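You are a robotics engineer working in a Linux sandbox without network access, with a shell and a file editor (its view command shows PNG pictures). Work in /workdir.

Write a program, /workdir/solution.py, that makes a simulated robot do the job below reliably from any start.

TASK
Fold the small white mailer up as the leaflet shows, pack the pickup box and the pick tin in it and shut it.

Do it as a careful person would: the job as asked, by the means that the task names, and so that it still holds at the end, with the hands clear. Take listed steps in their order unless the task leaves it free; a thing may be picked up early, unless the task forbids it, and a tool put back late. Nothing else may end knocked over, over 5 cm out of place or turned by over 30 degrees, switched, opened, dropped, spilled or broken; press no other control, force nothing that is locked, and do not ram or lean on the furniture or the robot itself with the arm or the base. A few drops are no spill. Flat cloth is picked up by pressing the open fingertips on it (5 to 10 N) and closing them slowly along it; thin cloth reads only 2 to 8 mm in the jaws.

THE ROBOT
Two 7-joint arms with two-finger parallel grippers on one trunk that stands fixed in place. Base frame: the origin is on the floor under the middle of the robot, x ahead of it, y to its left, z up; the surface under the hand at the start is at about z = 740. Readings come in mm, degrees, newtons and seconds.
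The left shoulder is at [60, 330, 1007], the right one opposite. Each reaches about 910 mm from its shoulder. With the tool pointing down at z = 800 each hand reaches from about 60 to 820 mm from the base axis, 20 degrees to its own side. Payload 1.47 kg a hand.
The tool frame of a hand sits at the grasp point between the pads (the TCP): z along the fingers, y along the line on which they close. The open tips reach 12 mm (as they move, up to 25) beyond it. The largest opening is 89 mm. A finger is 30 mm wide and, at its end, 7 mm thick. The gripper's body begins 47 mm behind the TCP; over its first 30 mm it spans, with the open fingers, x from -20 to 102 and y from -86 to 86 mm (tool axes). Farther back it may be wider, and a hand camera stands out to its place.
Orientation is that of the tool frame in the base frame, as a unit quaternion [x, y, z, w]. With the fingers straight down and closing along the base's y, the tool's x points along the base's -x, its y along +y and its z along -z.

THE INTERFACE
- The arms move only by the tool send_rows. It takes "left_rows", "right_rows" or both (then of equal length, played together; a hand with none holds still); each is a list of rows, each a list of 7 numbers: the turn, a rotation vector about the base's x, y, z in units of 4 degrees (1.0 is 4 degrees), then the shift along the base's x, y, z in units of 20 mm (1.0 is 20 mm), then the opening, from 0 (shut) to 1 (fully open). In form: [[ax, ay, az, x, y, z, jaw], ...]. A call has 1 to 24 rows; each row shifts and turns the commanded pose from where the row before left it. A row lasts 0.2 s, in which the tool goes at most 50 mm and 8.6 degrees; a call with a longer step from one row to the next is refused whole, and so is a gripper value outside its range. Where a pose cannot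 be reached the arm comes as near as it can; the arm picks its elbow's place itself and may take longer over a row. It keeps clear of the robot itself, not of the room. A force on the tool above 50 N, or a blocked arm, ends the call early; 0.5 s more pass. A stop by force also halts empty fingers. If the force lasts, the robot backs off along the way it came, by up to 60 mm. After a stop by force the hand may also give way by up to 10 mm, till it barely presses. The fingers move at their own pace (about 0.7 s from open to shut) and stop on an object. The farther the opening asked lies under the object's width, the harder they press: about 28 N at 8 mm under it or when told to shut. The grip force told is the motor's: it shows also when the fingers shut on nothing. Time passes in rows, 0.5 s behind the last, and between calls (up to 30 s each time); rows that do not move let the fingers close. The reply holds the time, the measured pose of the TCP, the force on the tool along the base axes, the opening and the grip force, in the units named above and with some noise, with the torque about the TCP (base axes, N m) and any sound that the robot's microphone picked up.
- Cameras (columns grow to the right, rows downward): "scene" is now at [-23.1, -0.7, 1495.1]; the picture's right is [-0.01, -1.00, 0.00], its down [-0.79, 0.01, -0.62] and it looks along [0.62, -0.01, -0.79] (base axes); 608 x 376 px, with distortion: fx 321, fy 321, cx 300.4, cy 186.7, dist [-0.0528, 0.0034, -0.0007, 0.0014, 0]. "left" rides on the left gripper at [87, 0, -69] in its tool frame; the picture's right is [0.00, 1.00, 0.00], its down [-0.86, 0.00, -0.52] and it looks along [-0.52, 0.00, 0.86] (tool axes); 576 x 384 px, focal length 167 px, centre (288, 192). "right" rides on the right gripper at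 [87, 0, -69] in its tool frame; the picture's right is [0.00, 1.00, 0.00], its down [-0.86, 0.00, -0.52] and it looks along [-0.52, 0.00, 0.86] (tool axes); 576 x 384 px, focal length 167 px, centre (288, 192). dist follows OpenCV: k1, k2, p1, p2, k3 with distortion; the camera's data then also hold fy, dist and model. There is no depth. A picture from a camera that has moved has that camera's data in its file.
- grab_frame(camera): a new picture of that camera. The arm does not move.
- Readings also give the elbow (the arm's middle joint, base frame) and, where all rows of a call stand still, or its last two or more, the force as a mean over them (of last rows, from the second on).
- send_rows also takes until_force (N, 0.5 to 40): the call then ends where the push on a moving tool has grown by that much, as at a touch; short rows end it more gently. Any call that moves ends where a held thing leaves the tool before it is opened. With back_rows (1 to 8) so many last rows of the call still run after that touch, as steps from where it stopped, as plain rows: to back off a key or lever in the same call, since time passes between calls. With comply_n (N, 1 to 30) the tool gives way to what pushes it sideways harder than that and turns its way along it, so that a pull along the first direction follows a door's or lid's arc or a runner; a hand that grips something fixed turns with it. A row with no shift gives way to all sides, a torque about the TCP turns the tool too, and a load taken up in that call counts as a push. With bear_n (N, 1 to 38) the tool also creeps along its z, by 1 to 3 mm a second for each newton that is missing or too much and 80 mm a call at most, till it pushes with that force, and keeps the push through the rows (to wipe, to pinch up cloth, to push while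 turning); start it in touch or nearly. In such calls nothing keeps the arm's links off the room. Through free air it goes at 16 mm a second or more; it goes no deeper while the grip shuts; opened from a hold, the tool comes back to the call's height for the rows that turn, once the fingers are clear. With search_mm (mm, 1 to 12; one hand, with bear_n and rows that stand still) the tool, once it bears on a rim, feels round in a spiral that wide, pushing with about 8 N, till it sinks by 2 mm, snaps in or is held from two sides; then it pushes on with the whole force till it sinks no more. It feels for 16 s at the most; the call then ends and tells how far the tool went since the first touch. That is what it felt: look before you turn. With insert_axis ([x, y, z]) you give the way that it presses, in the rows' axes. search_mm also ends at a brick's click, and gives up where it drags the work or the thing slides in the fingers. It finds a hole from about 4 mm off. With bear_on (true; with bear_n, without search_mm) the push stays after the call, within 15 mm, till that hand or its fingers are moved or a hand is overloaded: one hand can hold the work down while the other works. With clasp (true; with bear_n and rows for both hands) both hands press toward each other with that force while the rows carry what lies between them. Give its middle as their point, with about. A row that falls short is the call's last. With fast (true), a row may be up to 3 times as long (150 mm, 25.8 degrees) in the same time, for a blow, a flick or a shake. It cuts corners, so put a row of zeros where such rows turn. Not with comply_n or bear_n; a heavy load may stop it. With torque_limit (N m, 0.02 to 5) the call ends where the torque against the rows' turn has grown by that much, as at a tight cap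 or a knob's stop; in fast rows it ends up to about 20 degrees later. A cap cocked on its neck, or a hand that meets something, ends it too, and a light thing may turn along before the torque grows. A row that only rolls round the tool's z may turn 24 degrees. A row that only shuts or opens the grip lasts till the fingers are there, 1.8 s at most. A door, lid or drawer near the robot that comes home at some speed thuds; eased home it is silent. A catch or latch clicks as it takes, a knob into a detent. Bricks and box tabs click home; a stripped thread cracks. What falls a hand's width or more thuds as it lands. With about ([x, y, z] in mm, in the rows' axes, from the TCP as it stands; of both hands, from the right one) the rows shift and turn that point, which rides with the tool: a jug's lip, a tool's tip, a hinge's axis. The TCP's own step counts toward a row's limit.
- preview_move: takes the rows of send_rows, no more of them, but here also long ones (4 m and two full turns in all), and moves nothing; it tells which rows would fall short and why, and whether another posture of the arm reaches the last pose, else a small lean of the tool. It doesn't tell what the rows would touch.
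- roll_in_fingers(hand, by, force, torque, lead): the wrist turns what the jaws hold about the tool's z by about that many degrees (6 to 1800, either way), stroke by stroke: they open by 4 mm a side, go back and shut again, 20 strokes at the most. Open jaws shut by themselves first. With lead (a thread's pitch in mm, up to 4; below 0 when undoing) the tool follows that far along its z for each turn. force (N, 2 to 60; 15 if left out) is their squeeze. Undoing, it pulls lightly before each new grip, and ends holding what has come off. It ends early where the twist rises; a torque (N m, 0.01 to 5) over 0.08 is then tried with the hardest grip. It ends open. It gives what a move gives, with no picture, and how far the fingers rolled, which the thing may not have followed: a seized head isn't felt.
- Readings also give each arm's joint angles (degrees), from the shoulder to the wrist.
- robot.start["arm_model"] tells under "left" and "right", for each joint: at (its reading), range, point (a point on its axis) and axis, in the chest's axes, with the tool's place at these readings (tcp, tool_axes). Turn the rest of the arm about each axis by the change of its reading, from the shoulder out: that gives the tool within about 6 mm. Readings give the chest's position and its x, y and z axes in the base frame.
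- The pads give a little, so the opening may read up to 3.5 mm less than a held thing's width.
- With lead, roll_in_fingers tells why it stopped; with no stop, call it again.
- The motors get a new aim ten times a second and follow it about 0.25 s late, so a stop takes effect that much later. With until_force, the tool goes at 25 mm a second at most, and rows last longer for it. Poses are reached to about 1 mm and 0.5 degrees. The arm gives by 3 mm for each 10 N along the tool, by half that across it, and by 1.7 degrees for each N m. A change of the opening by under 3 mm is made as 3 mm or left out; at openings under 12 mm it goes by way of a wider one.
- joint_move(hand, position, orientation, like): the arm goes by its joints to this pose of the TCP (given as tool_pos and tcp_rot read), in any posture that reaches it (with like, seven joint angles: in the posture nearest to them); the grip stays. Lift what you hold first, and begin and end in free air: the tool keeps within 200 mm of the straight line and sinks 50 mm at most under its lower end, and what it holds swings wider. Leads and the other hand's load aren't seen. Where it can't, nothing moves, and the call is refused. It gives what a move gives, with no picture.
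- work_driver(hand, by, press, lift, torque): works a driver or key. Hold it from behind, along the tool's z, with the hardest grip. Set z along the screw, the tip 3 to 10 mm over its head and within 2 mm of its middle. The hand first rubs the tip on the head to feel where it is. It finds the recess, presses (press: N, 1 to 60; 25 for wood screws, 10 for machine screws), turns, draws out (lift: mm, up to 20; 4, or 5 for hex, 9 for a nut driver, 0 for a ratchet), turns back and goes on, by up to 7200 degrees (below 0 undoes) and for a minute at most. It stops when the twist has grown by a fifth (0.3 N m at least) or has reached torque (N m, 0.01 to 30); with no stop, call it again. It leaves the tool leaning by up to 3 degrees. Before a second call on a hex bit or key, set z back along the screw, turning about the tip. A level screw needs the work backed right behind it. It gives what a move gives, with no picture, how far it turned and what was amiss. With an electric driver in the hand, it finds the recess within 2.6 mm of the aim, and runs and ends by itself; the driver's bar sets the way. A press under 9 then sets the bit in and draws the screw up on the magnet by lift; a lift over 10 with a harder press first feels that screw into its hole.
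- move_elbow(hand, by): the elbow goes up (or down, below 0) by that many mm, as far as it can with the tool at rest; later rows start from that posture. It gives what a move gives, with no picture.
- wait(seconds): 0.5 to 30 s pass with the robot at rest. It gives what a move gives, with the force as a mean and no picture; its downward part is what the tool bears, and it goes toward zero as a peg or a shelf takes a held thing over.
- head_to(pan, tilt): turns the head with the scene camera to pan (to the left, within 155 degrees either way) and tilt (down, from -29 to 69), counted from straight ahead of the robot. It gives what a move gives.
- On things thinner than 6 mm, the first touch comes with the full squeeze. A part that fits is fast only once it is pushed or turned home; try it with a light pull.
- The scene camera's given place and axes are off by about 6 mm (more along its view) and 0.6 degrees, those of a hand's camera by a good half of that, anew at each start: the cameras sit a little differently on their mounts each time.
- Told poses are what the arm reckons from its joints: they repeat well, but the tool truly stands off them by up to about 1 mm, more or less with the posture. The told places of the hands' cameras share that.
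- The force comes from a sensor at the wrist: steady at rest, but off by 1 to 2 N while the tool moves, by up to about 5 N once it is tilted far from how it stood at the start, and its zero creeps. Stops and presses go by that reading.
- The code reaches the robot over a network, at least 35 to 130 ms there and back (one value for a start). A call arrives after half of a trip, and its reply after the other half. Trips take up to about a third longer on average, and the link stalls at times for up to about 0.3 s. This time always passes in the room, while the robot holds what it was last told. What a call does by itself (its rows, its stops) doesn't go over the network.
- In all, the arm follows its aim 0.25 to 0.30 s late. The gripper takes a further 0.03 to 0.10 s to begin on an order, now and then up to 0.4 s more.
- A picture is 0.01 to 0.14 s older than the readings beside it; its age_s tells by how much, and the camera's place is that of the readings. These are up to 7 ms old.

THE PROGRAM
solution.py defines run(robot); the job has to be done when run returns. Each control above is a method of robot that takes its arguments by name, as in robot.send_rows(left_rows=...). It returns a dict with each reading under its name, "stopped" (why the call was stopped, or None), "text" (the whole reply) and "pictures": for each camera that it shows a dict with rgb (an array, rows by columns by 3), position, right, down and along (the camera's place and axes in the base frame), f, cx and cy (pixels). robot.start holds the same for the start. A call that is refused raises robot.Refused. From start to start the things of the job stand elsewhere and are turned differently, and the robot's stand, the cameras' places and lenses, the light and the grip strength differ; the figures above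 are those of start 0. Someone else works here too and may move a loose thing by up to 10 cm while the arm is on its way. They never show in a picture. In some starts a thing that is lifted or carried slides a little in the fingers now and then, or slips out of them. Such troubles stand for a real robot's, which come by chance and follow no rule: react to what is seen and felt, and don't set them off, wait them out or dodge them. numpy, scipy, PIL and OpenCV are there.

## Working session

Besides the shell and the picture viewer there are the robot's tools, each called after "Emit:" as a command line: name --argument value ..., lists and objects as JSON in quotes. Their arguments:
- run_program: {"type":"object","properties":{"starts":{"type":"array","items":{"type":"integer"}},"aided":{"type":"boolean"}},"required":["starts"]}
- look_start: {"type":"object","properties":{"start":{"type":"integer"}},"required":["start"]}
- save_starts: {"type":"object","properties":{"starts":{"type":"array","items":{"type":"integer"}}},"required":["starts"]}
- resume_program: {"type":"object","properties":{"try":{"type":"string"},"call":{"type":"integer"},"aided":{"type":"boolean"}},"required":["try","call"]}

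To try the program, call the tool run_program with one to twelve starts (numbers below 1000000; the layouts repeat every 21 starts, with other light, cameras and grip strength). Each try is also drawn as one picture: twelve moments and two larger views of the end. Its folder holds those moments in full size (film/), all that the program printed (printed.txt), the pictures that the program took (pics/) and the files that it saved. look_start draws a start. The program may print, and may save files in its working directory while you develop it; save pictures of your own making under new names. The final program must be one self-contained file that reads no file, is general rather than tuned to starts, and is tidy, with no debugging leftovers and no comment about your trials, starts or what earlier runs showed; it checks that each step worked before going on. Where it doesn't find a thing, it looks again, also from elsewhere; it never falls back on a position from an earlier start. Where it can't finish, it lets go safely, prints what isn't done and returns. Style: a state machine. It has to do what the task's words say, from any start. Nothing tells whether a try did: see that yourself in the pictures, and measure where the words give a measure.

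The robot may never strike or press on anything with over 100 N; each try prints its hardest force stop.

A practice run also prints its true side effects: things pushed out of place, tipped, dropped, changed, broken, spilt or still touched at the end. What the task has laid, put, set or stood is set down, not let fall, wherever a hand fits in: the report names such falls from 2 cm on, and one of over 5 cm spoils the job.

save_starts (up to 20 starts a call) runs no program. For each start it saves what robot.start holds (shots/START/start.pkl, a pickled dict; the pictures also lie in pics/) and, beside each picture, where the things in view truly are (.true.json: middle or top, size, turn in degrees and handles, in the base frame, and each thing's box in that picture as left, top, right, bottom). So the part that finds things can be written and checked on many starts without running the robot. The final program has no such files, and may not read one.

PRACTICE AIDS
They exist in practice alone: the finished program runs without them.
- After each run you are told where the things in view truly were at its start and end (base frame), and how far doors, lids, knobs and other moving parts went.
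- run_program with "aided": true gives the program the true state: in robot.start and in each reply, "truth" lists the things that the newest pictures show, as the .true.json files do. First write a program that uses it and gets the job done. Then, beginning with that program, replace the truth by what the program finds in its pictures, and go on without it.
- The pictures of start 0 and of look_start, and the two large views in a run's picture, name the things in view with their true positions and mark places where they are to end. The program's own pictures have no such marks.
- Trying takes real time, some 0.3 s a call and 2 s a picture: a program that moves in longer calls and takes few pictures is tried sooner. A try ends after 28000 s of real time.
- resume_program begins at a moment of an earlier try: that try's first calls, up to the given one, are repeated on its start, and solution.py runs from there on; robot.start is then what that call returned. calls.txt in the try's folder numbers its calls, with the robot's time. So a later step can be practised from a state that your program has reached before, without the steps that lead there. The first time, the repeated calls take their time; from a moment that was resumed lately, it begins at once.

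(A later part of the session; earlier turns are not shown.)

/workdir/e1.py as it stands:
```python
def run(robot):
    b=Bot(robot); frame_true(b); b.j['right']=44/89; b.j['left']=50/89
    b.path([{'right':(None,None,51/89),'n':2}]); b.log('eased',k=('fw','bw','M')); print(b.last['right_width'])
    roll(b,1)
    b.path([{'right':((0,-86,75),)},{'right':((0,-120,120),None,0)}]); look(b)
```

Emit:
resume_program --try "034_start16" --call 86 --aided true

```text
start 16: the program ran to its end; ended at 203 s after 12 calls; force stops 0; side effects: none; picture: runs/036_start16/film.png
truly, at the start (base frame, mm): small white mailer middle [471.0, -55.0, 741.0], turned -97.0 degrees; pickup box middle [539.0, 278.0, 749.0], turned -98.0 degrees; small white mailer inside top [475.0, -56.0, 743.0], turned -97.0 degrees; pick tin middle [532.0, -305.0, 748.0], turned 9.0 degrees; small white mailer left inner wall middle [494.0, 127.0, 741.0], turned to 0.0 degrees (shut 90.0, open 0.0); small white mailer left wall top middle [490.0, 95.0, 741.0], turned to 0.0 degrees (shut 90.0, open 0.0); small white mailer left front ear middle [403.0, 63.0, 741.0], turned to -0.0 degrees (shut 90.0, open 0.0); small white mailer left outer wall middle [486.0, 62.0, 741.0], turned to -0.0 degrees (shut 90.0, open 0.0); small white mailer right inner wall middle [449.0, -237.0, 741.0], turned to 0.0 degrees (shut 90.0, open 0.0); small white mailer right wall top middle [453.0, -205.0, 741.0], turned to 0.0 degrees (shut 90.0, open 0.0); small white mailer right outer wall middle [457.0, -172.0, 741.0], turned to -0.0 degrees (shut 90.0, open 0.0); small white mailer right front ear middle [376.0, -153.0, 741.0], turned to -0.0 degrees (shut 90.0, open 0.0); small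 white mailer left back ear middle [566.0, 43.0, 741.0], turned to 0.0 degrees (shut 90.0, open 0.0); small white mailer right back ear middle [539.0, -173.0, 741.0], turned to 0.0 degrees (shut 90.0, open 0.0); small white mailer front wall middle [389.0, -45.0, 741.0], turned to 0.0 degrees (shut 90.0, open 0.0); small white mailer left lid wing middle [648.0, 22.0, 741.0], turned to 0.0 degrees (shut 90.0, open 0.0)
truly, at the end (base frame, mm): small white mailer middle [477.0, -24.0, 741.0], turned -91.0 degrees; pickup box middle [539.0, 278.0, 749.0], turned -98.0 degrees; small white mailer inside top [481.0, -24.0, 743.0], turned -91.0 degrees; pick tin middle [532.0, -305.0, 748.0], turned 9.0 degrees; small white mailer left inner wall middle [480.0, 74.0, 810.0], turned to 39.6 degrees (shut 90.0, open 0.0); small white mailer left wall top middle [480.0, 100.0, 791.0], turned to 55.5 degrees (shut 90.0, open 0.0); small white mailer left front ear middle [445.0, 66.0, 772.0], turned to 81.0 degrees (shut 90.0, open 0.0); small white mailer left outer wall middle [480.0, 83.0, 765.0], turned to 52.0 degrees (shut 90.0, open 0.0); small white mailer left lid wing middle [582.0, 72.0, 839.0], turned to 0.0 degrees (shut 90.0, open 0.0); small white mailer right lid wing middle [578.0, -125.0, 839.0], turned to 0.0 degrees (shut 90.0, open 0.0); small white mailer right back ear middle [515.0, -120.0, 774.0], turned to 62.9 degrees (shut 90.0, open 0.0); small white mailer right front ear middle [438.0, -119.0, 772.0], turned to 62.3 degrees (shut 90.0, open 0.0); small white mailer lid middle [580.0, -26.0, 838.0], turned to -27.0 degrees (shut 90.0, open 0.0); small white mailer right outer wall middle [475.0, -142.0, 743.0], turned to 3.8 degrees (shut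 90.0, open 0.0); small white mailer front wall middle [420.0, -22.0, 770.0], turned to 82.8 degrees (shut 90.0, open 0.0); small white mailer back wall middle [538.0, -25.0, 770.0], turned to 76.1 degrees (shut 90.0, open 0.0)
truly, parts that move: small white mailer left inner wall turns from 90 (shut) to 0 (open) degrees: 0 at the start, 0 to 74.5 on the way, 39.6 at the end; small white mailer left wall top turns from 90 (shut) to 0 (open) degrees: 0 at the start, 0 to 99 on the way, 55.5 at the end; small white mailer left front ear turns from 90 (shut) to 0 (open) degrees: -0 at the start, -0 to 90 on the way, 81 at the end; small white mailer left outer wall turns from 90 (shut) to 0 (open) degrees: -0 at the start, -0 to 90.4 on the way, 52 at the end; small white mailer right inner wall turns from 90 (shut) to 0 (open) degrees: 0 at the start, 0 to 0.5 on the way, 0.5 at the end; small white mailer right wall top turns from 90 (shut) to 0 (open) degrees: 0 at the start, 0 to 1.4 on the way, 1.4 at the end; small white mailer right outer wall turns from 90 (shut) to 0 (open) degrees: -0 at the start, -0 to 17.9 on the way, 3.8 at the end; small white mailer right front ear turns from 90 (shut) to 0 (open) degrees: -0 at the start, -0 to 80.4 on the way, 62.3 at the end
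eased |l 0.7,81.7,80.4 F-0.1,1.4,1.8 |r -0.4,-82.4,50.4 F0.2,-0.9,4.0 fw=87.5 bw=None M=480,-11,741/0/0
52.5
110 |l 0.4,67.5,38.4 F-0.3,-0.1,1.9 low=90.4 lwt=98.9 liw=12.0 fw=87.8 bw=86.6
150 |l 0.3,75.0,24.8 F0.2,-1.7,1.7 low=90.3 lwt=99.0 liw=48.7 fw=87.8 bw=86.6
160 |l 0.6,78.7,25.0 F-0.5,0.3,0.0 low=90.1 lwt=98.4 liw=57.9 fw=87.1 bw=86.5
       24.7 1.3
170 |l 0.3,81.0,28.6 F-0.3,-1.4,0.2 low=89.0 lwt=97.2 liw=63.5 fw=87.1 bw=86.4
       21.6 12.1
176 |l 0.3,84.9,30.1 F-0.4,1.6,1.5 low=88.9 lwt=90.5 liw=72.9 fw=87.0 bw=86.4
       20.0 22.4
shut |l 0.2,84.9,30.1 F-0.3,2.5,1.6 low=88.9 lwt=90.2 liw=73.3 fw=87.0 bw=86.3
       20.0 22.7
down |l 0.7,84.3,26.0 F-6.0,2.7,13.2 low=89.1 lwt=89.1 liw=74.5 fw=86.7 bw=86.1
       19.5 21.9
free |l 0.4,80.4,99.6 F-0.5,1.4,-0.1 low=85.5 lwt=73.9 liw=53.2 fw=None bw=None M=480,8,771/0/19
   T  M=477,-24,741/-1/0 fw=82.8 l=-27.0 lbe=77.7 lfe=81.0 liw=39.6 low=52.0 lwt=55.5 rbe=62.9 rfe=62.3 row=3.8
```

```bash
cd /workdir; ls; wc lib.py e1.py
```

```text
chk.py
e1.py
e2.py
fitc.py
geo.py
kin.py
lib.py
mk.py
mont.py
ortho.py
pics
rec.py
runs
shots
show.py
solution.py
start0
t.py
top.py
v
  407  1439 25224 lib.py
    5    12   292 e1.py
  412  1451 25516 total
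```

```bash
cd /workdir; cat lib.py; cat e1.py; cat mk.py
```

```text
import numpy as np, cv2, math, re
from scipy.spatial.transform import Rotation as Rot
np.set_printoptions(precision=1,suppress=True,linewidth=200)
def A(*a): return np.array(a,float)
def unit(v): v=np.asarray(v,float); return v/np.linalg.norm(v)
def rotv(axis,deg): return Rot.from_rotvec(unit(axis)*math.radians(deg)).as_matrix()
def sind(a): return math.sin(math.radians(a))
def cosd(a): return math.cos(math.radians(a))
X,Y,Z=np.eye(3)
def ori(z,x):
    z=unit(z); x=unit(np.asarray(x,float)-z*np.dot(x,z)); return np.column_stack([x,np.cross(z,x),z])
DOWN=ori(-Z,-X)
H=('left','right')
TIP=24.
class Bot:
    """poses are those of the shut finger tips, in the work frame"""
    def __init__(s,robot):
        s.r=robot; s.last=robot.start
        s.o=np.zeros(3); s.F=np.eye(3)
        s.p={};s.R={}
        for h in H: s.sync(h)
        s.j={h:s.last[h+'_width']/89 for h in H}
        if INIT:
            for h in H: s.p[h],s.R[h]=map(np.array,INIT[h])
    def sync(s,h): s.p[h]=np.array(s.last[h+'_tool_pos'],float); s.R[h]=Rot.from_quat(s.last[h+'_tcp_rot']).as_matrix()
    def frame(s,o,yaw): s.o=np.array(o,float); s.F=rotv(Z,yaw)
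    def tow(s,p,R): return s.F.T@(p+TIP*R[:,2]-s.o), s.F.T@R
    def cmd(s,h): return s.tow(s.p[h],s.R[h])
    def meas(s,h): return s.tow(np.array(s.last[h+'_tool_pos'],float),Rot.from_quat(s.last[h+'_tcp_rot']).as_matrix())
    def force(s,h): return s.F.T@np.array(s.last[h+'_contact_force'],float)
    def path(s,ways,mm=40,deg=7,**kw):
        """ways: list of {hand:(tip,R,jaw)}"""
        hs=[h for h in H if any(h in w for w in ways)]
        cur={h:(*s.cmd(h),s.j[h]) for h in hs}; seq=[]
        for w in ways:
            n=1;G={}
            for h in hs:
                g=list(w.get(h,()))+[None]*3; p0,R0,j0=cur[h]
                p=p0 if g[0] is None else np.asarray(g[0],float); R=R0 if g[1] is None else g[1]; j=j0 if g[2] is None else g[2]
                rv=Rot.from_matrix(R@R0.T).as_rotvec(); G[h]=(p0,R0,p-p0,rv,j); cur[h]=(p,R,j)
                n=max(n,math.ceil(np.linalg.norm(p-p0)/w.get('mm',mm)-1e-6),math.ceil(np.degrees(np.linalg.norm(rv))/deg-1e-6))
            n=max(n,w.get('n',1))
            for k in range(1,n+1): seq.append({h:(g[0]+g[2]*k/n,Rot.from_rotvec(g[3]*k/n).as_matrix()@g[1],g[4]) for h,g in G.items()})
        while seq:
            rows={h+'_rows':[] for h in hs}; part,seq=seq[:24],seq[24:]; before={h:(*s.cmd(h),s.j[h]) for h in H}
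            for w in part:
                for h in hs:
                    R=s.F@w[h][1]; p=s.o+s.F@w[h][0]-TIP*R[:,2]
                    rows[h+'_rows'].append([float(x) for x in (*np.degrees(Rot.from_matrix(R@s.R[h].T).as_rotvec())/4,*(p-s.p[h])/20,min(1,max(0,w[h][2])))])
                    s.p[h],s.R[h],s.j[h]=p,R,w[h][2]
            s.last=s.r.send_rows(**rows,**kw)
            s.record()
            extra=[l for l in s.last['text'].split('\n') if not l.startswith(('time_s','left_','right_','chest','stops so far','head pan','left joints','right joints'))]
            extra=[l.replace('the force on the tool changed by as much as was asked; the commanded pose now lies on the row\'s line, as far along as the tool got','touch') for l in extra]
            if extra: print('   >>',' | '.join(extra)[:300])
            if s.last['stopped']:
                if 'held thing' in s.last['text']:
                    k=int(re.search(r'stopped in row (\d+)',s.last['text'])[1])
                    for h in H: s.sync(h)
                    seq=[before|w for w in part[k-1:]+seq]; hs=H; continue
                for h in hs: s.sync(h)
                if 'until_force' not in kw: s.log('FORCE'); raise SystemExit
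                break
        for h in hs:
            e=np.linalg.norm(s.meas(h)[0]-s.cmd(h)[0])
            if e>6+1.5*np.linalg.norm(s.force(h)): print('   SHORT',h,round(e,1)); s.sync(h)
        return s.last
    def record(s):
        import pickle
        with open('rec.pkl','ab') as f: pickle.dump((dict(s.p),dict(s.R),{k:v for k,v in s.last.items() if k not in('pictures','text')}),f)
    def go(s,h,p=None,R=None,j=None,**kw): return s.path([{h:(p,R,j)}],**kw)
    def by(s,h,d,**kw): return s.go(h,s.cmd(h)[0]+np.asarray(d,float),**kw)
    def log(s,tag='',hs=H,k=()):
        f=lambda v:','.join('%.1f'%x for x in v)
        T=s.truth(s.last,None)
        print(tag,*[f"|{h[0]} {f(s.meas(h)[0])} F{f(s.force(h))}" for h in hs],*[f'{x}={T.get(x)}' for x in k])
    def snap(s,c,tag=''):
        r=s.r.grab_frame(camera=c); s.truth(r,tag); return r['pictures'][c]
    def truth(s,r,tag=''):
        T=r.get('truth') or []
        if isinstance(T,dict): T=T['things']
        out={}
        for t in T:
            n=t['name']
            if n=='small white mailer': out['M']='%d,%d,%d/%d/%d'%(*t['centre'],t['yaw']+90,t['tilt'])
            elif 'mailer' in n and 'now' in t: out[''.join(w[0] for w in n.split()[3:]) if 'tuck' not in n else 'tuck']=t['now']
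        if tag is not None: print('   T',tag,' '.join(f'{k}={v}' for k,v in sorted(out.items()) if k=='M' or abs(v)>.5))
        s.T={t['name']:t for t in T}
        return out
class Arm:
    """Kinematics of one arm in the base frame."""
    def __init__(s,start,h):
        m=start['arm_model'][h]; c=np.array(start['chest position'],float); C=np.array(start['chest axes'],float).T
        s.q0=np.array(m['at'],float); s.lim=np.array(m['range'],float)
        s.pt=np.array(m['point'])@C.T+c; s.ax=np.array([unit(a) for a in m['axis']])@C.T
        s.tcp=C@m['tcp']+c; s.R0=Rot.from_matrix(C@np.array(m['tool_axes']).T).as_matrix(); s.side=1 if h=='left' else -1
    def fk(s,q):
        R=np.eye(3); t=np.zeros(3); P=np.zeros((7,3)); W=np.zeros((7,3))
        for i in range(7):
            P[i]=R@s.pt[i]+t; W[i]=R@s.ax[i]
            Q=cv2.Rodrigues(W[i]*math.radians(q[i]-s.q0[i]))[0]
            R=Q@R; t=Q@(t-P[i])+P[i]
        return R@s.tcp+t,R@s.R0,P,W
    def ik(s,p,R,q,rest=None,n=60):
        q=np.array(q,float)
        for k in range(n):
            t,Q,P,W=s.fk(q)
            e=np.r_[(p-t)/300,cv2.Rodrigues(R@Q.T)[0].ravel()]
            J=np.vstack([np.cross(W,t-P).T/300,W.T])
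            Ji=J.T@np.linalg.inv(J@J.T+1e-3*np.eye(6)); d=Ji@e
            if rest is not None and k<n-15: d+=(np.eye(7)-Ji@J)@np.radians(rest-q)*.3
            elif np.abs(e).max()<1e-3: break
            q=np.clip(q+np.degrees(d*min(1,.4/(np.abs(d).max()+1e-9))),s.lim[:,0]+2,s.lim[:,1]-2)
        return q,np.linalg.norm(e)*300
def jmove(b,h,tip,R,q7=None):
    a=Arm(b.r.start,h); Rb=b.F@R; p=b.o+b.F@np.asarray(tip,float)-TIP*Rb[:,2]
    best=None
    for s7 in (-120,0,120) if q7 is None else (q7,):
        rest=A(15,20,15,90,0,70,s7)
        q,e=a.ik(p,Rb,rest,rest=np.r_[rest[:6],s7])
        c=e*10+np.abs(q-rest)[:6].sum()+max(0,abs(q[6])-150)*3
        if best is None or c<best[0]: best=(c,q,e)
    b.last=b.r.joint_move(hand=h,position=[float(x) for x in p],orientation=[float(x) for x in Rot.from_matrix(Rb).as_quat()],like=[float(x) for x in best[1]])
    b.sync(h)
def home(b):
    for h,s in (('left',1),('right',-1)):
        jmove(b,h,b.F.T@(A(430,300*s,980)-b.o),b.F.T@ori(-Z,Y*s))
def reach(w): return math.sqrt(55**2-(w/2-8.5)**2)-54.3
def at(P,R,w,y,x=0):
    """pose that puts the point (x,y) of the plane of the finger ends at P"""
    return (np.asarray(P,float)-R@A(x,y,reach(w)),R,w/89)
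STIFF=A(430,520,800,800,400,400,400)
def comp(b,h):
    if not hasattr(b,'arms'): b.arms={k:Arm(b.r.start,k) for k in H}
    t,Q,P,W=b.arms[h].fk(b.last[h+'_joint angles']); J=b.F.T@np.cross(W,t+TIP*Q[:,2]-P).T/1000
    return (J/STIFF)@J.T*1000
def press(b,h,F,n=2,tol=1.5):
    for i in range(n):
        d=np.asarray(F,float)-b.force(h)
        if np.linalg.norm(d)<tol: break
        b.by(h,-comp(b,h)@d,mm=5)
def frame_true(b):
    b.truth(b.last,None); m=b.T['small white mailer']; b.frame((m['centre'][0],m['centre'][1],740),m['yaw']+90)
def touch(P,n,R,w=0):
    """pose in which the shut tip rests at P on a face with outward normal n"""
    n=unit(n); a,c=R[:,0]@n,R[:,1]@n
    k=15*math.tanh(5*a)*R[:,0]+7*math.tanh(5*c)*R[:,1]
    k=k+n*(15*abs(a)+7*abs(c)-k@n)
    return (np.asarray(P,float)+k,R,0)
def lean(cam,toward=None,deg=0):
    """tool pointing down, camera toward cam, wrist leaning toward a direction"""
    R=ori(-Z,cam)
    return R if not deg else rotv(np.cross(Z,toward),deg)@R
def low(R): return 15*abs(R[2,0])+6.5*abs(R[2,1])
def hold(b,h,u,v,R,N,z=3,side=(0,0),via=()):
    P=A(u,v,z+low(R))
    b.path([*[{h:w} for w in via],{h:(P+A(0,0,20),R,0)}])
    b.path([{h:(P+A(0,0,2),)},{h:(P-comp(b,h)@A(*side,N),),'mm':8}])
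def look(b,tag=''):
    b.snap('scene',tag)
def cage(b,x,y,yaw):
    o0=b.o.copy(); a0=math.degrees(math.atan2(b.F[1,0],b.F[0,0]))
    P={'left':A(-63,148,0),'right':A(71,-140,0)}; R={'left':lean(Y),'right':lean(X)}
    out={'left':A(-10,10,0),'right':A(10,-10,0)}
    b.path([{h:(P[h]+out[h]+A(0,0,60),R[h],0) for h in H},{h:(P[h]+out[h]+A(0,0,6),) for h in H},{h:(P[h]+out[h]+A(0,0,-1.5),) for h in H}|{'mm':8},{h:(P[h]-.1*out[h]+A(0,0,-1.5),) for h in H}|{'mm':8}])
    b.log('caged')
    ws=[]
    for t in np.linspace(0,1,15)[1:]:
        Q=rotv(Z,(yaw-a0)*t); d=b.F.T@(A(x,y,740)-o0)*t
        ws.append({h:(d+Q@(P[h]-.1*out[h]+A(0,0,-1.5)),Q@R[h]) for h in H})
    b.path(ws); b.log('moved',k=('M',))
    b.frame((x,y,740),yaw)
    b.path([{h:(P[h]+.5*out[h]+A(0,0,0),) for h in H},{h:(P[h]+out[h]+A(0,0,70),) for h in H}])
def slope(t,s=1): return A(s*cosd(t),0,sind(t))
def outward(t,s=1): return A(s*sind(t),0,-cosd(t))
def lead(P,s,l,below=0,w=0):
    """the finger's front edge at P (or its front face, so far above the edge); s: side of the base it stands on; w: opening, then the far finger's pad"""
    R=lean(Y,s*X,l); y=-s*w/2 if w else s*6.5
    return (np.asarray(P,float)+y*R[:,1]+(below-reach(w))*R[:,2],R,w/89)
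def prise(b,h,s,hinge,r,v,N,top,K=()):
    """friction lift of a flat flap by its edge"""
    R=lean(Y); E=A(s*(hinge+r+6.5),v,-1.5)
    b.path([{h:(E+A(s*9,0,30),R,0)},{h:(E+A(s*9,0,6),)},{h:(E+A(s*9,0,0),),'mm':5},{h:(E+A(s*1,0,0),),'mm':5}])
    d=-comp(b,h)@A(s*N,0,0)
    b.path([{h:(E+d,),'mm':4}]); b.log('push',[h],K)
    b.path([{h:(A(s*(hinge+6.5),v,-1.5)+r*slope(t,s)+d,),'mm':10} for t in np.linspace(0,top,9)[1:]]); b.log('top',[h],K)
    b.path([{h:(E+A(s*15,0,r*sind(top)*.6),),'mm':25}]); b.log('off',[h],K)
def back_wall(b):
    K=('bw','l','tuck'); h='right'
    b.path([{'left':((-20,0,60),lean(Y,-X,35)),h:((295,0,40),lean(Y))}])
    hold(b,'left',-20,0,lean(Y,-X,35),25)
    prise(b,h,1,54,215,0,7,33,K)
    O=A(54,0,0)
    b.path([{h:lead((290,0,60),1,25,0,70),'n':3},{h:lead((285,0,4.5),1,25,0,70),'mm':20}]+[{h:lead(O+r*slope(t),1,l,s,70),'mm':18} for t,r,s,l in ((4,213,11,25),(12,212,20,28),(24,212,26,33),(36,212,29,36))]); b.log('lid',[h],K)
    b.path([{h:(None,None,0)}]); b.log('pinch',[h],K); print(b.last['right_width'])
    b.path([{h:(O+183*slope(t),lean(Y,X,l)),'mm':25} for t,l in ((55,30),(70,18),(85,6),(100,-5),(112,-10))]); b.log('up',H,K)
    b.path([{h:(O+183*slope(t),lean(Y,X,l)),'mm':30} for t,l in ((95,-3),(80,10),(62,28))]); b.log('back',[h],K)
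    b.path([{h:(None,None,.6)},{h:(O+235*slope(58),)},{h:((260,0,150),lean(Y,X,42),0)},{h:((230,0,60),)},{h:lead((150,0,38),1,42)}]); b.log('down',[h],K)
    O=A(54,0,1.5)
    for ws in (((60,50,42),),((80,50,42),(100,50,42)),((120,51,40),(140,52,33)),((155,52,28),),((170,52,25),),((182,52,25),)):
        b.path([{h:lead(O+r*slope(t)+1.5*outward(t),1,l),'mm':12} for t,r,l in ws]); b.log(f'f{ws[-1][0]}',H if ws[0][0]>100 else [h],K)
    b.path([{h:lead(O+50*slope(t)+4*outward(t),1,l),'mm':20} for t,l in ((150,30),(120,40),(90,42))]+[{h:lead((125,0,45),1,42)}]); b.log('rest',[h],K+('M',))
def hold(b,h,u,v,R,N,z=3,side=(0,0),via=()):
    P=A(u,v,z+low(R))
    b.path([*[{h:w} for w in via],{h:(P+A(0,0,20),R,0)},{h:(P+A(0,0,8),)}]); F0=b.force(h)
    b.path([{h:(P+A(0,0,2),)},{h:(P-comp(b,h)@A(*side,N),),'mm':8}])
    press(b,h,F0+A(*side,N),n=2,tol=4)
def front_wall(b):
    K=('fw','rfe'); h='left'
    b.path([{'right':((20,28,260),lean(Y),0),h:((-135,28,50),lean(Y),0)}])
    hold(b,'right',20,28,lean(Y),25); b.log('hold')
    prise(b,h,-1,54,58.4,28,15,48,K)
    b.path([{h:((-140,-50,30),lean(Y,-X,45))},{h:lead((-122,-50,13),-1,45),'mm':10}]); b.log('',[h],K+('M',))
    O=A(-54,-50,1.5)
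    for ws in (((14,50,45),(25,50,45),(40,50,45)),((60,50,42),(80,50,42),(100,50,42)),((120,51,40),(140,52,33)),((155,52,28),),((170,52,25),),((182,52,25),)):
        b.path([{h:lead(O+r*slope(t,-1)+1.5*outward(t,-1),-1,l),'mm':12} for t,r,l in ws]); b.log(f'f{ws[-1][0]}',H,K)
    b.path([{h:lead(O+50*slope(t,-1)+4*outward(t,-1),-1,l),'mm':20} for t,l in ((150,30),(120,40),(90,42))]+[{h:lead((-100,-50,45),-1,42)}]); b.log('rest',[h],K+('M',))
def carry(b,x,y,yaw,v=45):
    h='left'
    b.path([{'right':((10,28,60),),h:((-100,-50,90),lean(Y),.45)},{'right':((10,28,260),)},{'right':((220,0,260),),h:((-57,v,90),)},{h:((-57,v,20),)},{h:(None,None,0)}])
    b.log('pinched',[h],('fw','M')); print(b.last['left_width'])
    o0=b.o.copy(); a0=math.degrees(math.atan2(b.F[1,0],b.F[0,0])); P,R=b.cmd(h); ws=[]
    for t in np.linspace(0,1,12)[1:]:
        Q=rotv(Z,(yaw-a0)*t); d=b.F.T@(A(x,y,740)-o0)*t
        ws.append({h:(d+Q@P,Q@R)})
    b.path(ws); b.frame((x,y,740),yaw); b.log('carried',[h],('fw','bw','l','M'))

def prise(b,h,s,hinge,r,v,N,top,K=(),ax=X,cam=Y):
    """friction lift of a flat flap by its edge"""
    R=lean(cam); o=s*ax; E=o*(hinge+r+6.5)+np.cross(Z,ax)*v-1.5*Z
    b.path([{h:(E+9*o+30*Z,R,0)},{h:(E+9*o+8*Z,)}]); F0=b.force(h)
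    b.path([{h:(E+9*o,),'mm':4},{h:(E+o,),'mm':4},{h:(E+comp(b,h)@(-N*o),),'mm':4}])
    for i in range(2):
        d=N-(b.force(h)-F0)@o
        if abs(d)<1.5: break
        b.by(h,comp(b,h)@(-d*o),mm=4)
    b.log('push',[h],K); P=b.cmd(h)[0]
    arc=lambda t:P+r*(o*(cosd(t)-1)+Z*sind(t))
    t1=math.degrees(16/r)
    b.path([{h:(arc(t),),'mm':3} for t in np.linspace(0,t1,4)[1:]]); b.log('lift',[h],K)
    b.path([{h:(arc(t),),'mm':10} for t in np.linspace(t1,top,6)[1:]]); b.log('top',[h],K)
    b.path([{h:(E+15*o+Z*r*sind(top)*.6,),'mm':25}]); b.log('off',[h],K)
def hands(s): return ('left','right') if s>0 else ('right','left')
def earpose(t,e,s,r=36,z=28):
    if e>0: tw,lam=np.interp(t,(0,30,60,90,120),(0,10,30,60,85)),np.interp(t,(30,120),(35,28))
    else: tw,lam=0,20
    R=lean(s*Y,A(-sind(tw),s*cosd(tw),0),lam)
    d=A(-e*sind(t),s*cosd(t),0); n=A(e*cosd(t),s*sind(t),0)
    return touch(A(e*56,s*85,z)+r*d+1.5*n,n,R)
def steady(b,s,N=25):
    """the hand of side s bears on the base"""
    R=lean(s*Y,s*Y,20); hold(b,hands(s)[0],0,s*30,R,N,via=[((-10,s*60,110),R,0)])
def ears(b,s):
    h=hands(s)[0]; c=h[0]
    for e,k in ((1,c+'be'),(-1,c+'fe')):
        K=(k,'bw','fw','l'); R=earpose(0,e,s)[1]
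        b.path([{h:((e*60,s*190,100),R,0)},{h:((e*108,s*185,45),)},{h:((e*108,s*124,30),)}]); b.log('at',[h],K)
        b.path([{h:earpose(t,e,s),'mm':15} for t in (0,30,60,90,120,150,175)]); b.log('over',[h],K)
        b.path([{h:earpose(t,e,s),'mm':20} for t in (150,120,90,65)]+[{h:((e*25,s*150,45),)},{h:((0,s*170,100),)}]); b.log('rest',[h],K+('M',))
def edge(w,z,s,l,side):
    """bottom edge of the finger (side -1 inner, +1 outer) at (w,z)"""
    R=lean(s*Y,s*Y,l); return (A(0,s*w,z)-side*15*R[:,0],R,0)
def side(b,s):
    h=hands(s)[0]; c=h[0]; K=(c+'ow',c+'wt',c+'iw'); K2=K+('fw','bw')
    b.path([{h:((0,s*240,60),lean(s*Y),0)}])
    prise(b,h,s,88.2,121.2+8.5,0,7,25,K,ax=Y,cam=s*Y)
    E=lambda w,z,l,sd,mm=15:{h:edge(w,z,s,l,sd),'mm':mm}
    b.path([E(225,25,30,-1,25),E(215,18,30,-1,10)]); b.log('under',[h],K)
    arc=lambda t,r=100:E(88.2+r*cosd(t),1.5+r*sind(t),30,-1)
    b.path([E(195,18,30,-1),arc(15),arc(30)]); b.log('30',[h],K)
    b.path([arc(45),arc(60),arc(75)]); b.log('75',[h],K2)
    b.path([arc(90)]); b.log('90',H,K2); b.snap('scene',None)
    b.path([E(72,98,25,-1),E(58,90,20,-1)]); b.log('45',[h],K2)
    b.path([E(42,80,15,-1),E(30,66,10,-1)]); b.log('flat',[h],K2)
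    b.path([E(52,55,8,1),E(54,45,6,1),E(58,35,4,1)]); b.log('135',[h],K2)
    b.path([E(68,25,2,1,10),E(74,22,0,1,6)]); b.log('170',[h],K2)
    for w in (79,83,88):
        b.path([E(w,20,0,1,4)]); b.log(f'w{w}',[h],K2)
    b.path([E(60,25,0,1),E(50,60,8,1),E(60,110,15,1,25)]); b.log('free',[h],K2+('M',))
def lift(b,s):
    h=hands(s)[0]; b.path([{h:((0,s*45,60),)},{h:((0,s*90,130),)}])
def earpose(t,e,s,r=36,z=24):
    if e>0: tw,lam=np.interp(t,(0,30,60,90,120),(0,10,30,60,85)),np.interp(t,(30,120),(35,28))
    else: tw,lam=-np.interp(t,(60,150),(0,50)),np.interp(t,(60,150),(20,25))
    R=lean(s*Y,A(-sind(tw),s*cosd(tw),0),lam)
    d=A(-e*sind(t),s*cosd(t),0); n=A(e*cosd(t),s*sind(t),0)
    return touch(A(e*56,s*85,z)+r*d+1.5*n,n,R)
def ears(b,s):
    h=hands(s)[0]; c=h[0]
    for e,k in ((1,c+'be'),(-1,c+'fe')):
        K=(k,'bw','fw','l'); R=earpose(0,e,s)[1]
        b.path([{h:((e*60,s*190,100),R,0)},{h:((e*108,s*185,45),)},{h:((e*108,s*124,30),)}]+[{h:earpose(t,e,s),'mm':15} for t in (0,30,60,90,120,145,163)]); b.log('over',[h],K)
        b.path([{h:earpose(t,e,s),'mm':20} for t in (145,120,90,65)]+[{h:((e*25,s*150,45),)},{h:((0,s*170,100),)}]); b.log('rest',[h],K+('M',))
def side(b,s):
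    h=hands(s)[0]; c=h[0]; K=(c+'ow',c+'wt',c+'iw'); K2=K+('fw','bw')
    E=lambda w,z,l,sd,mm=15:{h:edge(w,z,s,l,sd),'mm':mm}
    b.path([E(225,60,0,-1,40),E(219,8,0,-1,40)]); F0=b.force(h)
    b.path([E(219,-1.5,0,-1,4),E(204,-1.5,0,-1,4)]); b.log('push',[h],K)
    b.path([E(203,15,0,-1,3)]); b.log('lift',[h],K)
    b.path([E(199,31,0,-1,8),E(192,46,8,-1,8),E(184,58,18,-1,10),E(172,68,28,-1,10)]); b.log('curl',[h],K)
    arc=lambda t,l,r=92:E(88.2+r*cosd(t),1.5+r*sind(t),l,-1)
    b.path([E(155,70,30,-1),arc(55,30)]); b.log('55',[h],K)
    b.path([arc(70,30),arc(85,27)]); b.log('85',[h],K2)
    b.path([arc(97,23),E(58,89,18,-1)]); b.log('45',[h],K2); b.snap(h,None)
    b.path([E(42,80,14,-1),E(30,66,10,-1)]); b.log('flat',[h],K2)
    b.path([E(52,55,8,1),E(54,45,6,1),E(58,35,4,1)]); b.log('135',[h],K2)
    b.path([E(68,25,2,1,10),E(74,22,0,1,6)]); b.log('170',[h],K2)
    for w in (79,83,88):
        b.path([E(w,20,0,1,4)]); b.log(f'w{w}',[h],K2)
    b.path([E(60,25,0,1),E(50,60,8,1),E(60,110,15,1,25)]); b.log('free',[h],K2+('M',))
def brace(b,s,N=25):
    """the hand of side s presses on the two ears there, which sets both end walls upright"""
    h=hands(s)[0]; R=lean(s*Y); K=('fw','bw',h[0]+'fe',h[0]+'be','l')
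    P=lambda z,w,F=0:(at(A(0,s*87,z)-comp(b,h)@A(0,0,F),R,w,0))
    b.path([{h:P(110,86)},{h:P(70,86)}]); b.log('above',[h],K)
    b.path([{h:P(60,86,10),'mm':5}]); b.log('touch',[h],K)
    b.path([{h:(None,None,60/89),'n':3}]); b.log('drawn',[h],K+('M',)); print(b.last[h+'_width'],b.last[h+'_grip_force'])
    press(b,h,(0,0,N),tol=4); b.log('braced',[h],K+('M',)); print(b.last[h+'_width'],b.last[h+'_grip_force'])
def side(b,s):
    h=hands(s)[0]; c=h[0]; K=(c+'ow',c+'wt',c+'iw'); K2=K+('fw','bw')
    E=lambda w,z,l,sd,mm=15:{h:edge(w,z,s,l,sd),'mm':mm}
    b.path([E(225,60,0,-1,40),E(219,8,0,-1,40)]); F0=b.force(h)
    b.path([E(219,-1.5,0,-1,4),E(204,-1.5,0,-1,4)]); b.log('push',[h],K)
    b.path([E(203,15,0,-1,3)]); b.log('lift',[h],K)
    arc=lambda t,l,r=92:E(88.2+r*cosd(t),1.5+r*sind(t),l,-1)
    b.path([E(199,31,0,-1,8),E(192,46,8,-1,8),E(184,58,18,-1,10),E(172,68,28,-1,10),E(155,70,30,-1),arc(55,30),arc(70,30),arc(85,27),arc(97,23),E(58,89,18,-1)]); b.log('45',[h],K2)
    b.path([E(42,80,10,-1),E(33,68,0,-1)]); b.log('flat',[h],K2+('M',))
    R=lean(-X); Q=lambda w,z,o:(A(0,s*(w+o/2),z+reach(o)),R,o/89)
    b.path([{h:((0,s*46,66),R,0)}],deg=20); b.log('turned',[h],K2)
    b.path([{h:Q(49,66,o)} for o in (15,30,45,60)]+[{h:Q(49,66,60),'n':2}]); b.log('open',[h],K2)
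    b.path([{h:Q(50,55,60),'mm':8},{h:Q(53,44,60),'mm':8}]); b.log('120',[h],K2)
    b.path([{h:Q(59,34,55),'mm':8},{h:Q(66,27,40),'mm':8}]); b.log('150',[h],K2)
    for o in (30,20,12,0):
        b.path([{h:(A(0,s*84.8,22),R,o/89),'n':2}]); b.log(f'o{o}',[h],K2); print(b.last[h+'_width'],b.last[h+'_grip_force'])
    b.path([{h:(None,None,.45)},{h:((0,s*80,100),)}]); b.log('free',[h],K2+('M',))
def brace(b,s):
    """the hand of side s draws the two ears there together, which sets both end walls upright"""
    h=hands(s)[0]; R=lean(s*Y); K=('fw','bw',h[0]+'fe',h[0]+'be')
    P=lambda z,w:(at(A(0,s*86,z),R,w,0))
    b.path([{h:((0,s*35,40),)},{h:((0,s*55,78),R)},{h:P(74,88)},{h:P(68,88)},{h:P(54,88),'mm':5}]); b.log('touch',[h],K)
    b.path([{h:P(z,w)} for z,w in ((53,80),(52,72),(51,64),(50,56),(49,50))]+[{h:P(49,50),'n':2}]); b.log('drawn',[h],K+('M',)); print(b.last[h+'_width'],b.last[h+'_grip_force'])
def raise_side(b,s):
    h=hands(s)[0]; c=h[0]; K=(c+'ow',c+'wt',c+'iw'); K2=K+('fw','bw')
    E=lambda w,z,l,sd,mm=15:{h:edge(w,z,s,l,sd),'mm':mm}
    b.path([E(225,60,0,-1,40),E(219,8,0,-1,40)]); F0=b.force(h)
    b.path([E(219,-1.5,0,-1,4),E(204,-1.5,0,-1,4)]); b.log('push',[h],K)
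    b.path([E(204,10,0,-1,3),E(203,21,0,-1,4)]); b.log('lift',[h],K)
    b.path([E(199,22,34,-1),E(190,22,34,-1,6)]); b.log('tilt',[h],K)
    arc=lambda t,l,r=85:E(88.2+r*cosd(t),1.5+r*sind(t),l,-1)
    b.path([arc(15,34),arc(30,34)]); b.log('30',[h],K)
    b.path([arc(45,34),arc(60,34)]); b.log('60',[h],K)
    b.path([arc(75,32),arc(90,28,88),arc(102,22,92),E(56,89,16,-1)]); b.log('45',[h],K2)
    b.path([E(42,80,8,-1)]); b.log('70',[h],K2+('M',))
def roll(b,s):
    h=hands(s)[0]; c=h[0]; K=(c+'ow',c+'wt',c+'iw'); K2=K+('fw','bw')
    R=lean(-X); Q=lambda w,z,o:(A(0,s*(w+o/2),z+reach(o)),R,o/89)
    b.path([{h:edge(33,68,s,0,-1),'mm':10}]); b.log('flat',[h],K2)
    b.path([{h:((0,s*46,66),R,0)}],deg=20); b.log('turned',[h],K2)
    b.path([{h:Q(49,66,o)} for o in (15,30,45,60)]+[{h:Q(49,66,60),'n':2}]); b.log('open',[h],K2)
    b.path([{h:Q(50,55,60),'mm':8},{h:Q(53,44,60),'mm':8}]); b.log('120',[h],K2)
    b.path([{h:Q(59,34,55),'mm':8},{h:Q(66,27,40),'mm':8}]); b.log('150',[h],K2)
    for o in (30,20,12,0):
        b.path([{h:(A(0,s*84.8,22),R,o/89),'n':2}]); b.log(f'o{o}',[h],K2); print(b.last[h+'_width'],b.last[h+'_grip_force'])
    b.path([{h:(None,None,.45)},{h:((0,s*80,100),)}]); b.snap(h,None); b.log('free',[h],K2+('M',))
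def brace(b,s):
    """the hand of side s draws the two ears there together, which sets both end walls upright"""
    h=hands(s)[0]; R=lean(s*Y); K=('fw','bw',h[0]+'fe',h[0]+'be')
    P=lambda u,z,w:(at(A(u,s*86,z),R,w,0))
    b.path([{h:((0,s*35,40),)},{h:((0,s*55,78),R)},{h:P(3,74,88)},{h:P(3,68,88)},{h:P(2,52,88),'mm':5}]); b.log('touch',[h],K)
    b.path([{h:P(u,z,w)} for u,z,w in ((1,50,80),(0,48,72),(-1,47,64),(-2,46,56),(-3,45,50),(-4,44,44))]+[{h:P(-4,44,44),'n':2}]); b.log('drawn',[h],K+('M',)); print(b.last[h+'_width'],b.last[h+'_grip_force'])
def raise_side(b,s):
    h=hands(s)[0]; c=h[0]; K=(c+'ow',c+'wt',c+'iw'); K2=K+('fw','bw')
    E=lambda w,z,l,sd,mm=15:{h:edge(w,z,s,l,sd),'mm':mm}
    b.path([E(225,60,0,-1,40),E(219,8,0,-1,40)]); F0=b.force(h)
    b.path([E(219,-1.5,0,-1,4),E(205,-1.5,0,-1,4)]); b.log('push',[h],K)
    b.path([E(205,10,0,-1,3),E(204,21,0,-1,4)]); b.log('lift',[h],K)
    arc=lambda t,l,r=85:E(88.2+r*cosd(t),1.5+r*sind(t),l,-1)
    b.path([E(199,22,34,-1),E(190,22,34,-1,6),arc(15,34),arc(30,34),arc(45,34),arc(60,34),arc(75,30),arc(90,20,88),arc(100,10,92),E(62,93,0,-1)]); b.log('45',[h],K2)
    b.path([{h:((0,s*69,93),lean(-X),0)}],deg=20)
    b.path([{h:jaws(s,69,93,69+o,0)} for o in (12,25,38,50)]+[{h:jaws(s,52,82,102,0),'mm':10}]); b.log('70',[h],K2+('M',))
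def jaws(s,w,z,w2,l):
    """the inner pad's end at (w,z), the outer pad's end at w2, leaning outward by l"""
    R=lean(-X,s*Y,l); o=(w2-w)/cosd(l)
    return (A(0,s*(w+w2)/2,z-o/2*sind(l))-reach(o)*R[:,2],R,o/89)
def roll(b,s):
    h=hands(s)[0]; c=h[0]; K=(c+'ow',c+'wt',c+'iw'); K2=K+('fw','bw',c+'fe',c+'be')
    J=lambda *a:{h:jaws(s,*a),'mm':8}
    b.path([J(45,72,98,5),J(43,64,94,15),J(43,60,90,20)]); b.log('flat',[h],K2)
    b.path([J(45,46,90,17)]); b.log('110',[h],K2)
    b.path([J(51,35,90,13)]); b.log('130',[h],K2)
    b.path([J(61,27,90,9)]); b.log('150',[h],K2)
    b.path([J(72,22,90,4)]); b.log('170',[h],K2)
    b.path([J(77,18,90,0)]); b.log('176',[h],K2); print(b.last[h+'_width'],b.last[h+'_grip_force'])
    b.path([{h:(None,None,0),'n':2}]); b.log('shut',[h],K2); print(b.last[h+'_width'],b.last[h+'_grip_force'])
    b.by(h,(0,0,-10),mm=4); b.log('down',[h],K2)
    b.path([{h:(None,None,.45)},{h:((0,s*80,100),)}]); b.snap(h,None); b.log('free',[h],K2+('M',))
def roll(b,s):
    h=hands(s)[0]; c=h[0]; K=(c+'ow',c+'wt',c+'iw'); K2=K+('fw','bw')
    J=lambda *a:{h:jaws(s,*a),'mm':8}; W=lambda:print('      ',b.last[h+'_width'],b.last[h+'_grip_force'])
    b.path([J(45,72,98,5),J(43,64,94,15),J(43,60,90,20),J(45,46,90,17)]); b.log('110',[h],K2)
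    b.path([J(51,35,90,13),J(60,26,90,7)]); b.log('150',[h],K2)
    b.path([J(66,25,90,3)]); b.log('160',[h],K2); W()
    b.path([J(72,28,90,0)]); b.log('170',[h],K2); W()
    b.path([J(77,29,90,0)]); b.log('176',[h],K2); W()
    b.path([{h:(None,None,0),'n':2}]); b.log('shut',[h],K2); W()
    b.by(h,(0,0,-10),mm=4); b.log('down',[h],K2); W()
    b.path([{h:((0,s*84,25),None,.3),'n':2},{h:((0,s*80,100),)}]); b.snap(h,None); b.log('free',[h],K2+('M',))
def run(robot):
    b=Bot(robot); frame_true(b); b.j['right']=44/89; b.j['left']=50/89
    b.path([{'right':(None,None,51/89),'n':2}]); b.log('eased',k=('fw','bw','M')); print(b.last['right_width'])
    roll(b,1)
    b.path([{'right':((0,-86,75),)},{'right':((0,-120,120),None,0)}]); look(b)
import sys,pickle,re,glob,numpy as np
# mk.py exp.py [try call] : builds solution.py; with try+call embeds the commanded poses of that moment
src=open('lib.py').read()+open(sys.argv[1]).read(); init='INIT=None\n'
if len(sys.argv)>2:
    d=glob.glob(f'runs/{sys.argv[2]}*')[0]; n=int(sys.argv[3])
    line=[l for l in open(d+'/calls.txt') if re.match(rf'\s*{n}\b',l)][0]; print(line[:100])
    t=float(re.findall(r'([\d.]+) ?s',line)[0])
    best=None
    with open(d+'/rec.pkl','rb') as f:
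        while True:
            try: r=pickle.load(f)
            except EOFError: break
            if r[2]['time_s']<=t+.06: best=r
    print('rec',best[2]['time_s'])
    init='INIT='+repr({h:(best[0][h].tolist(),best[1][h].tolist()) for h in best[0]})+'\n'
open('solution.py','w').write(init+src)
```

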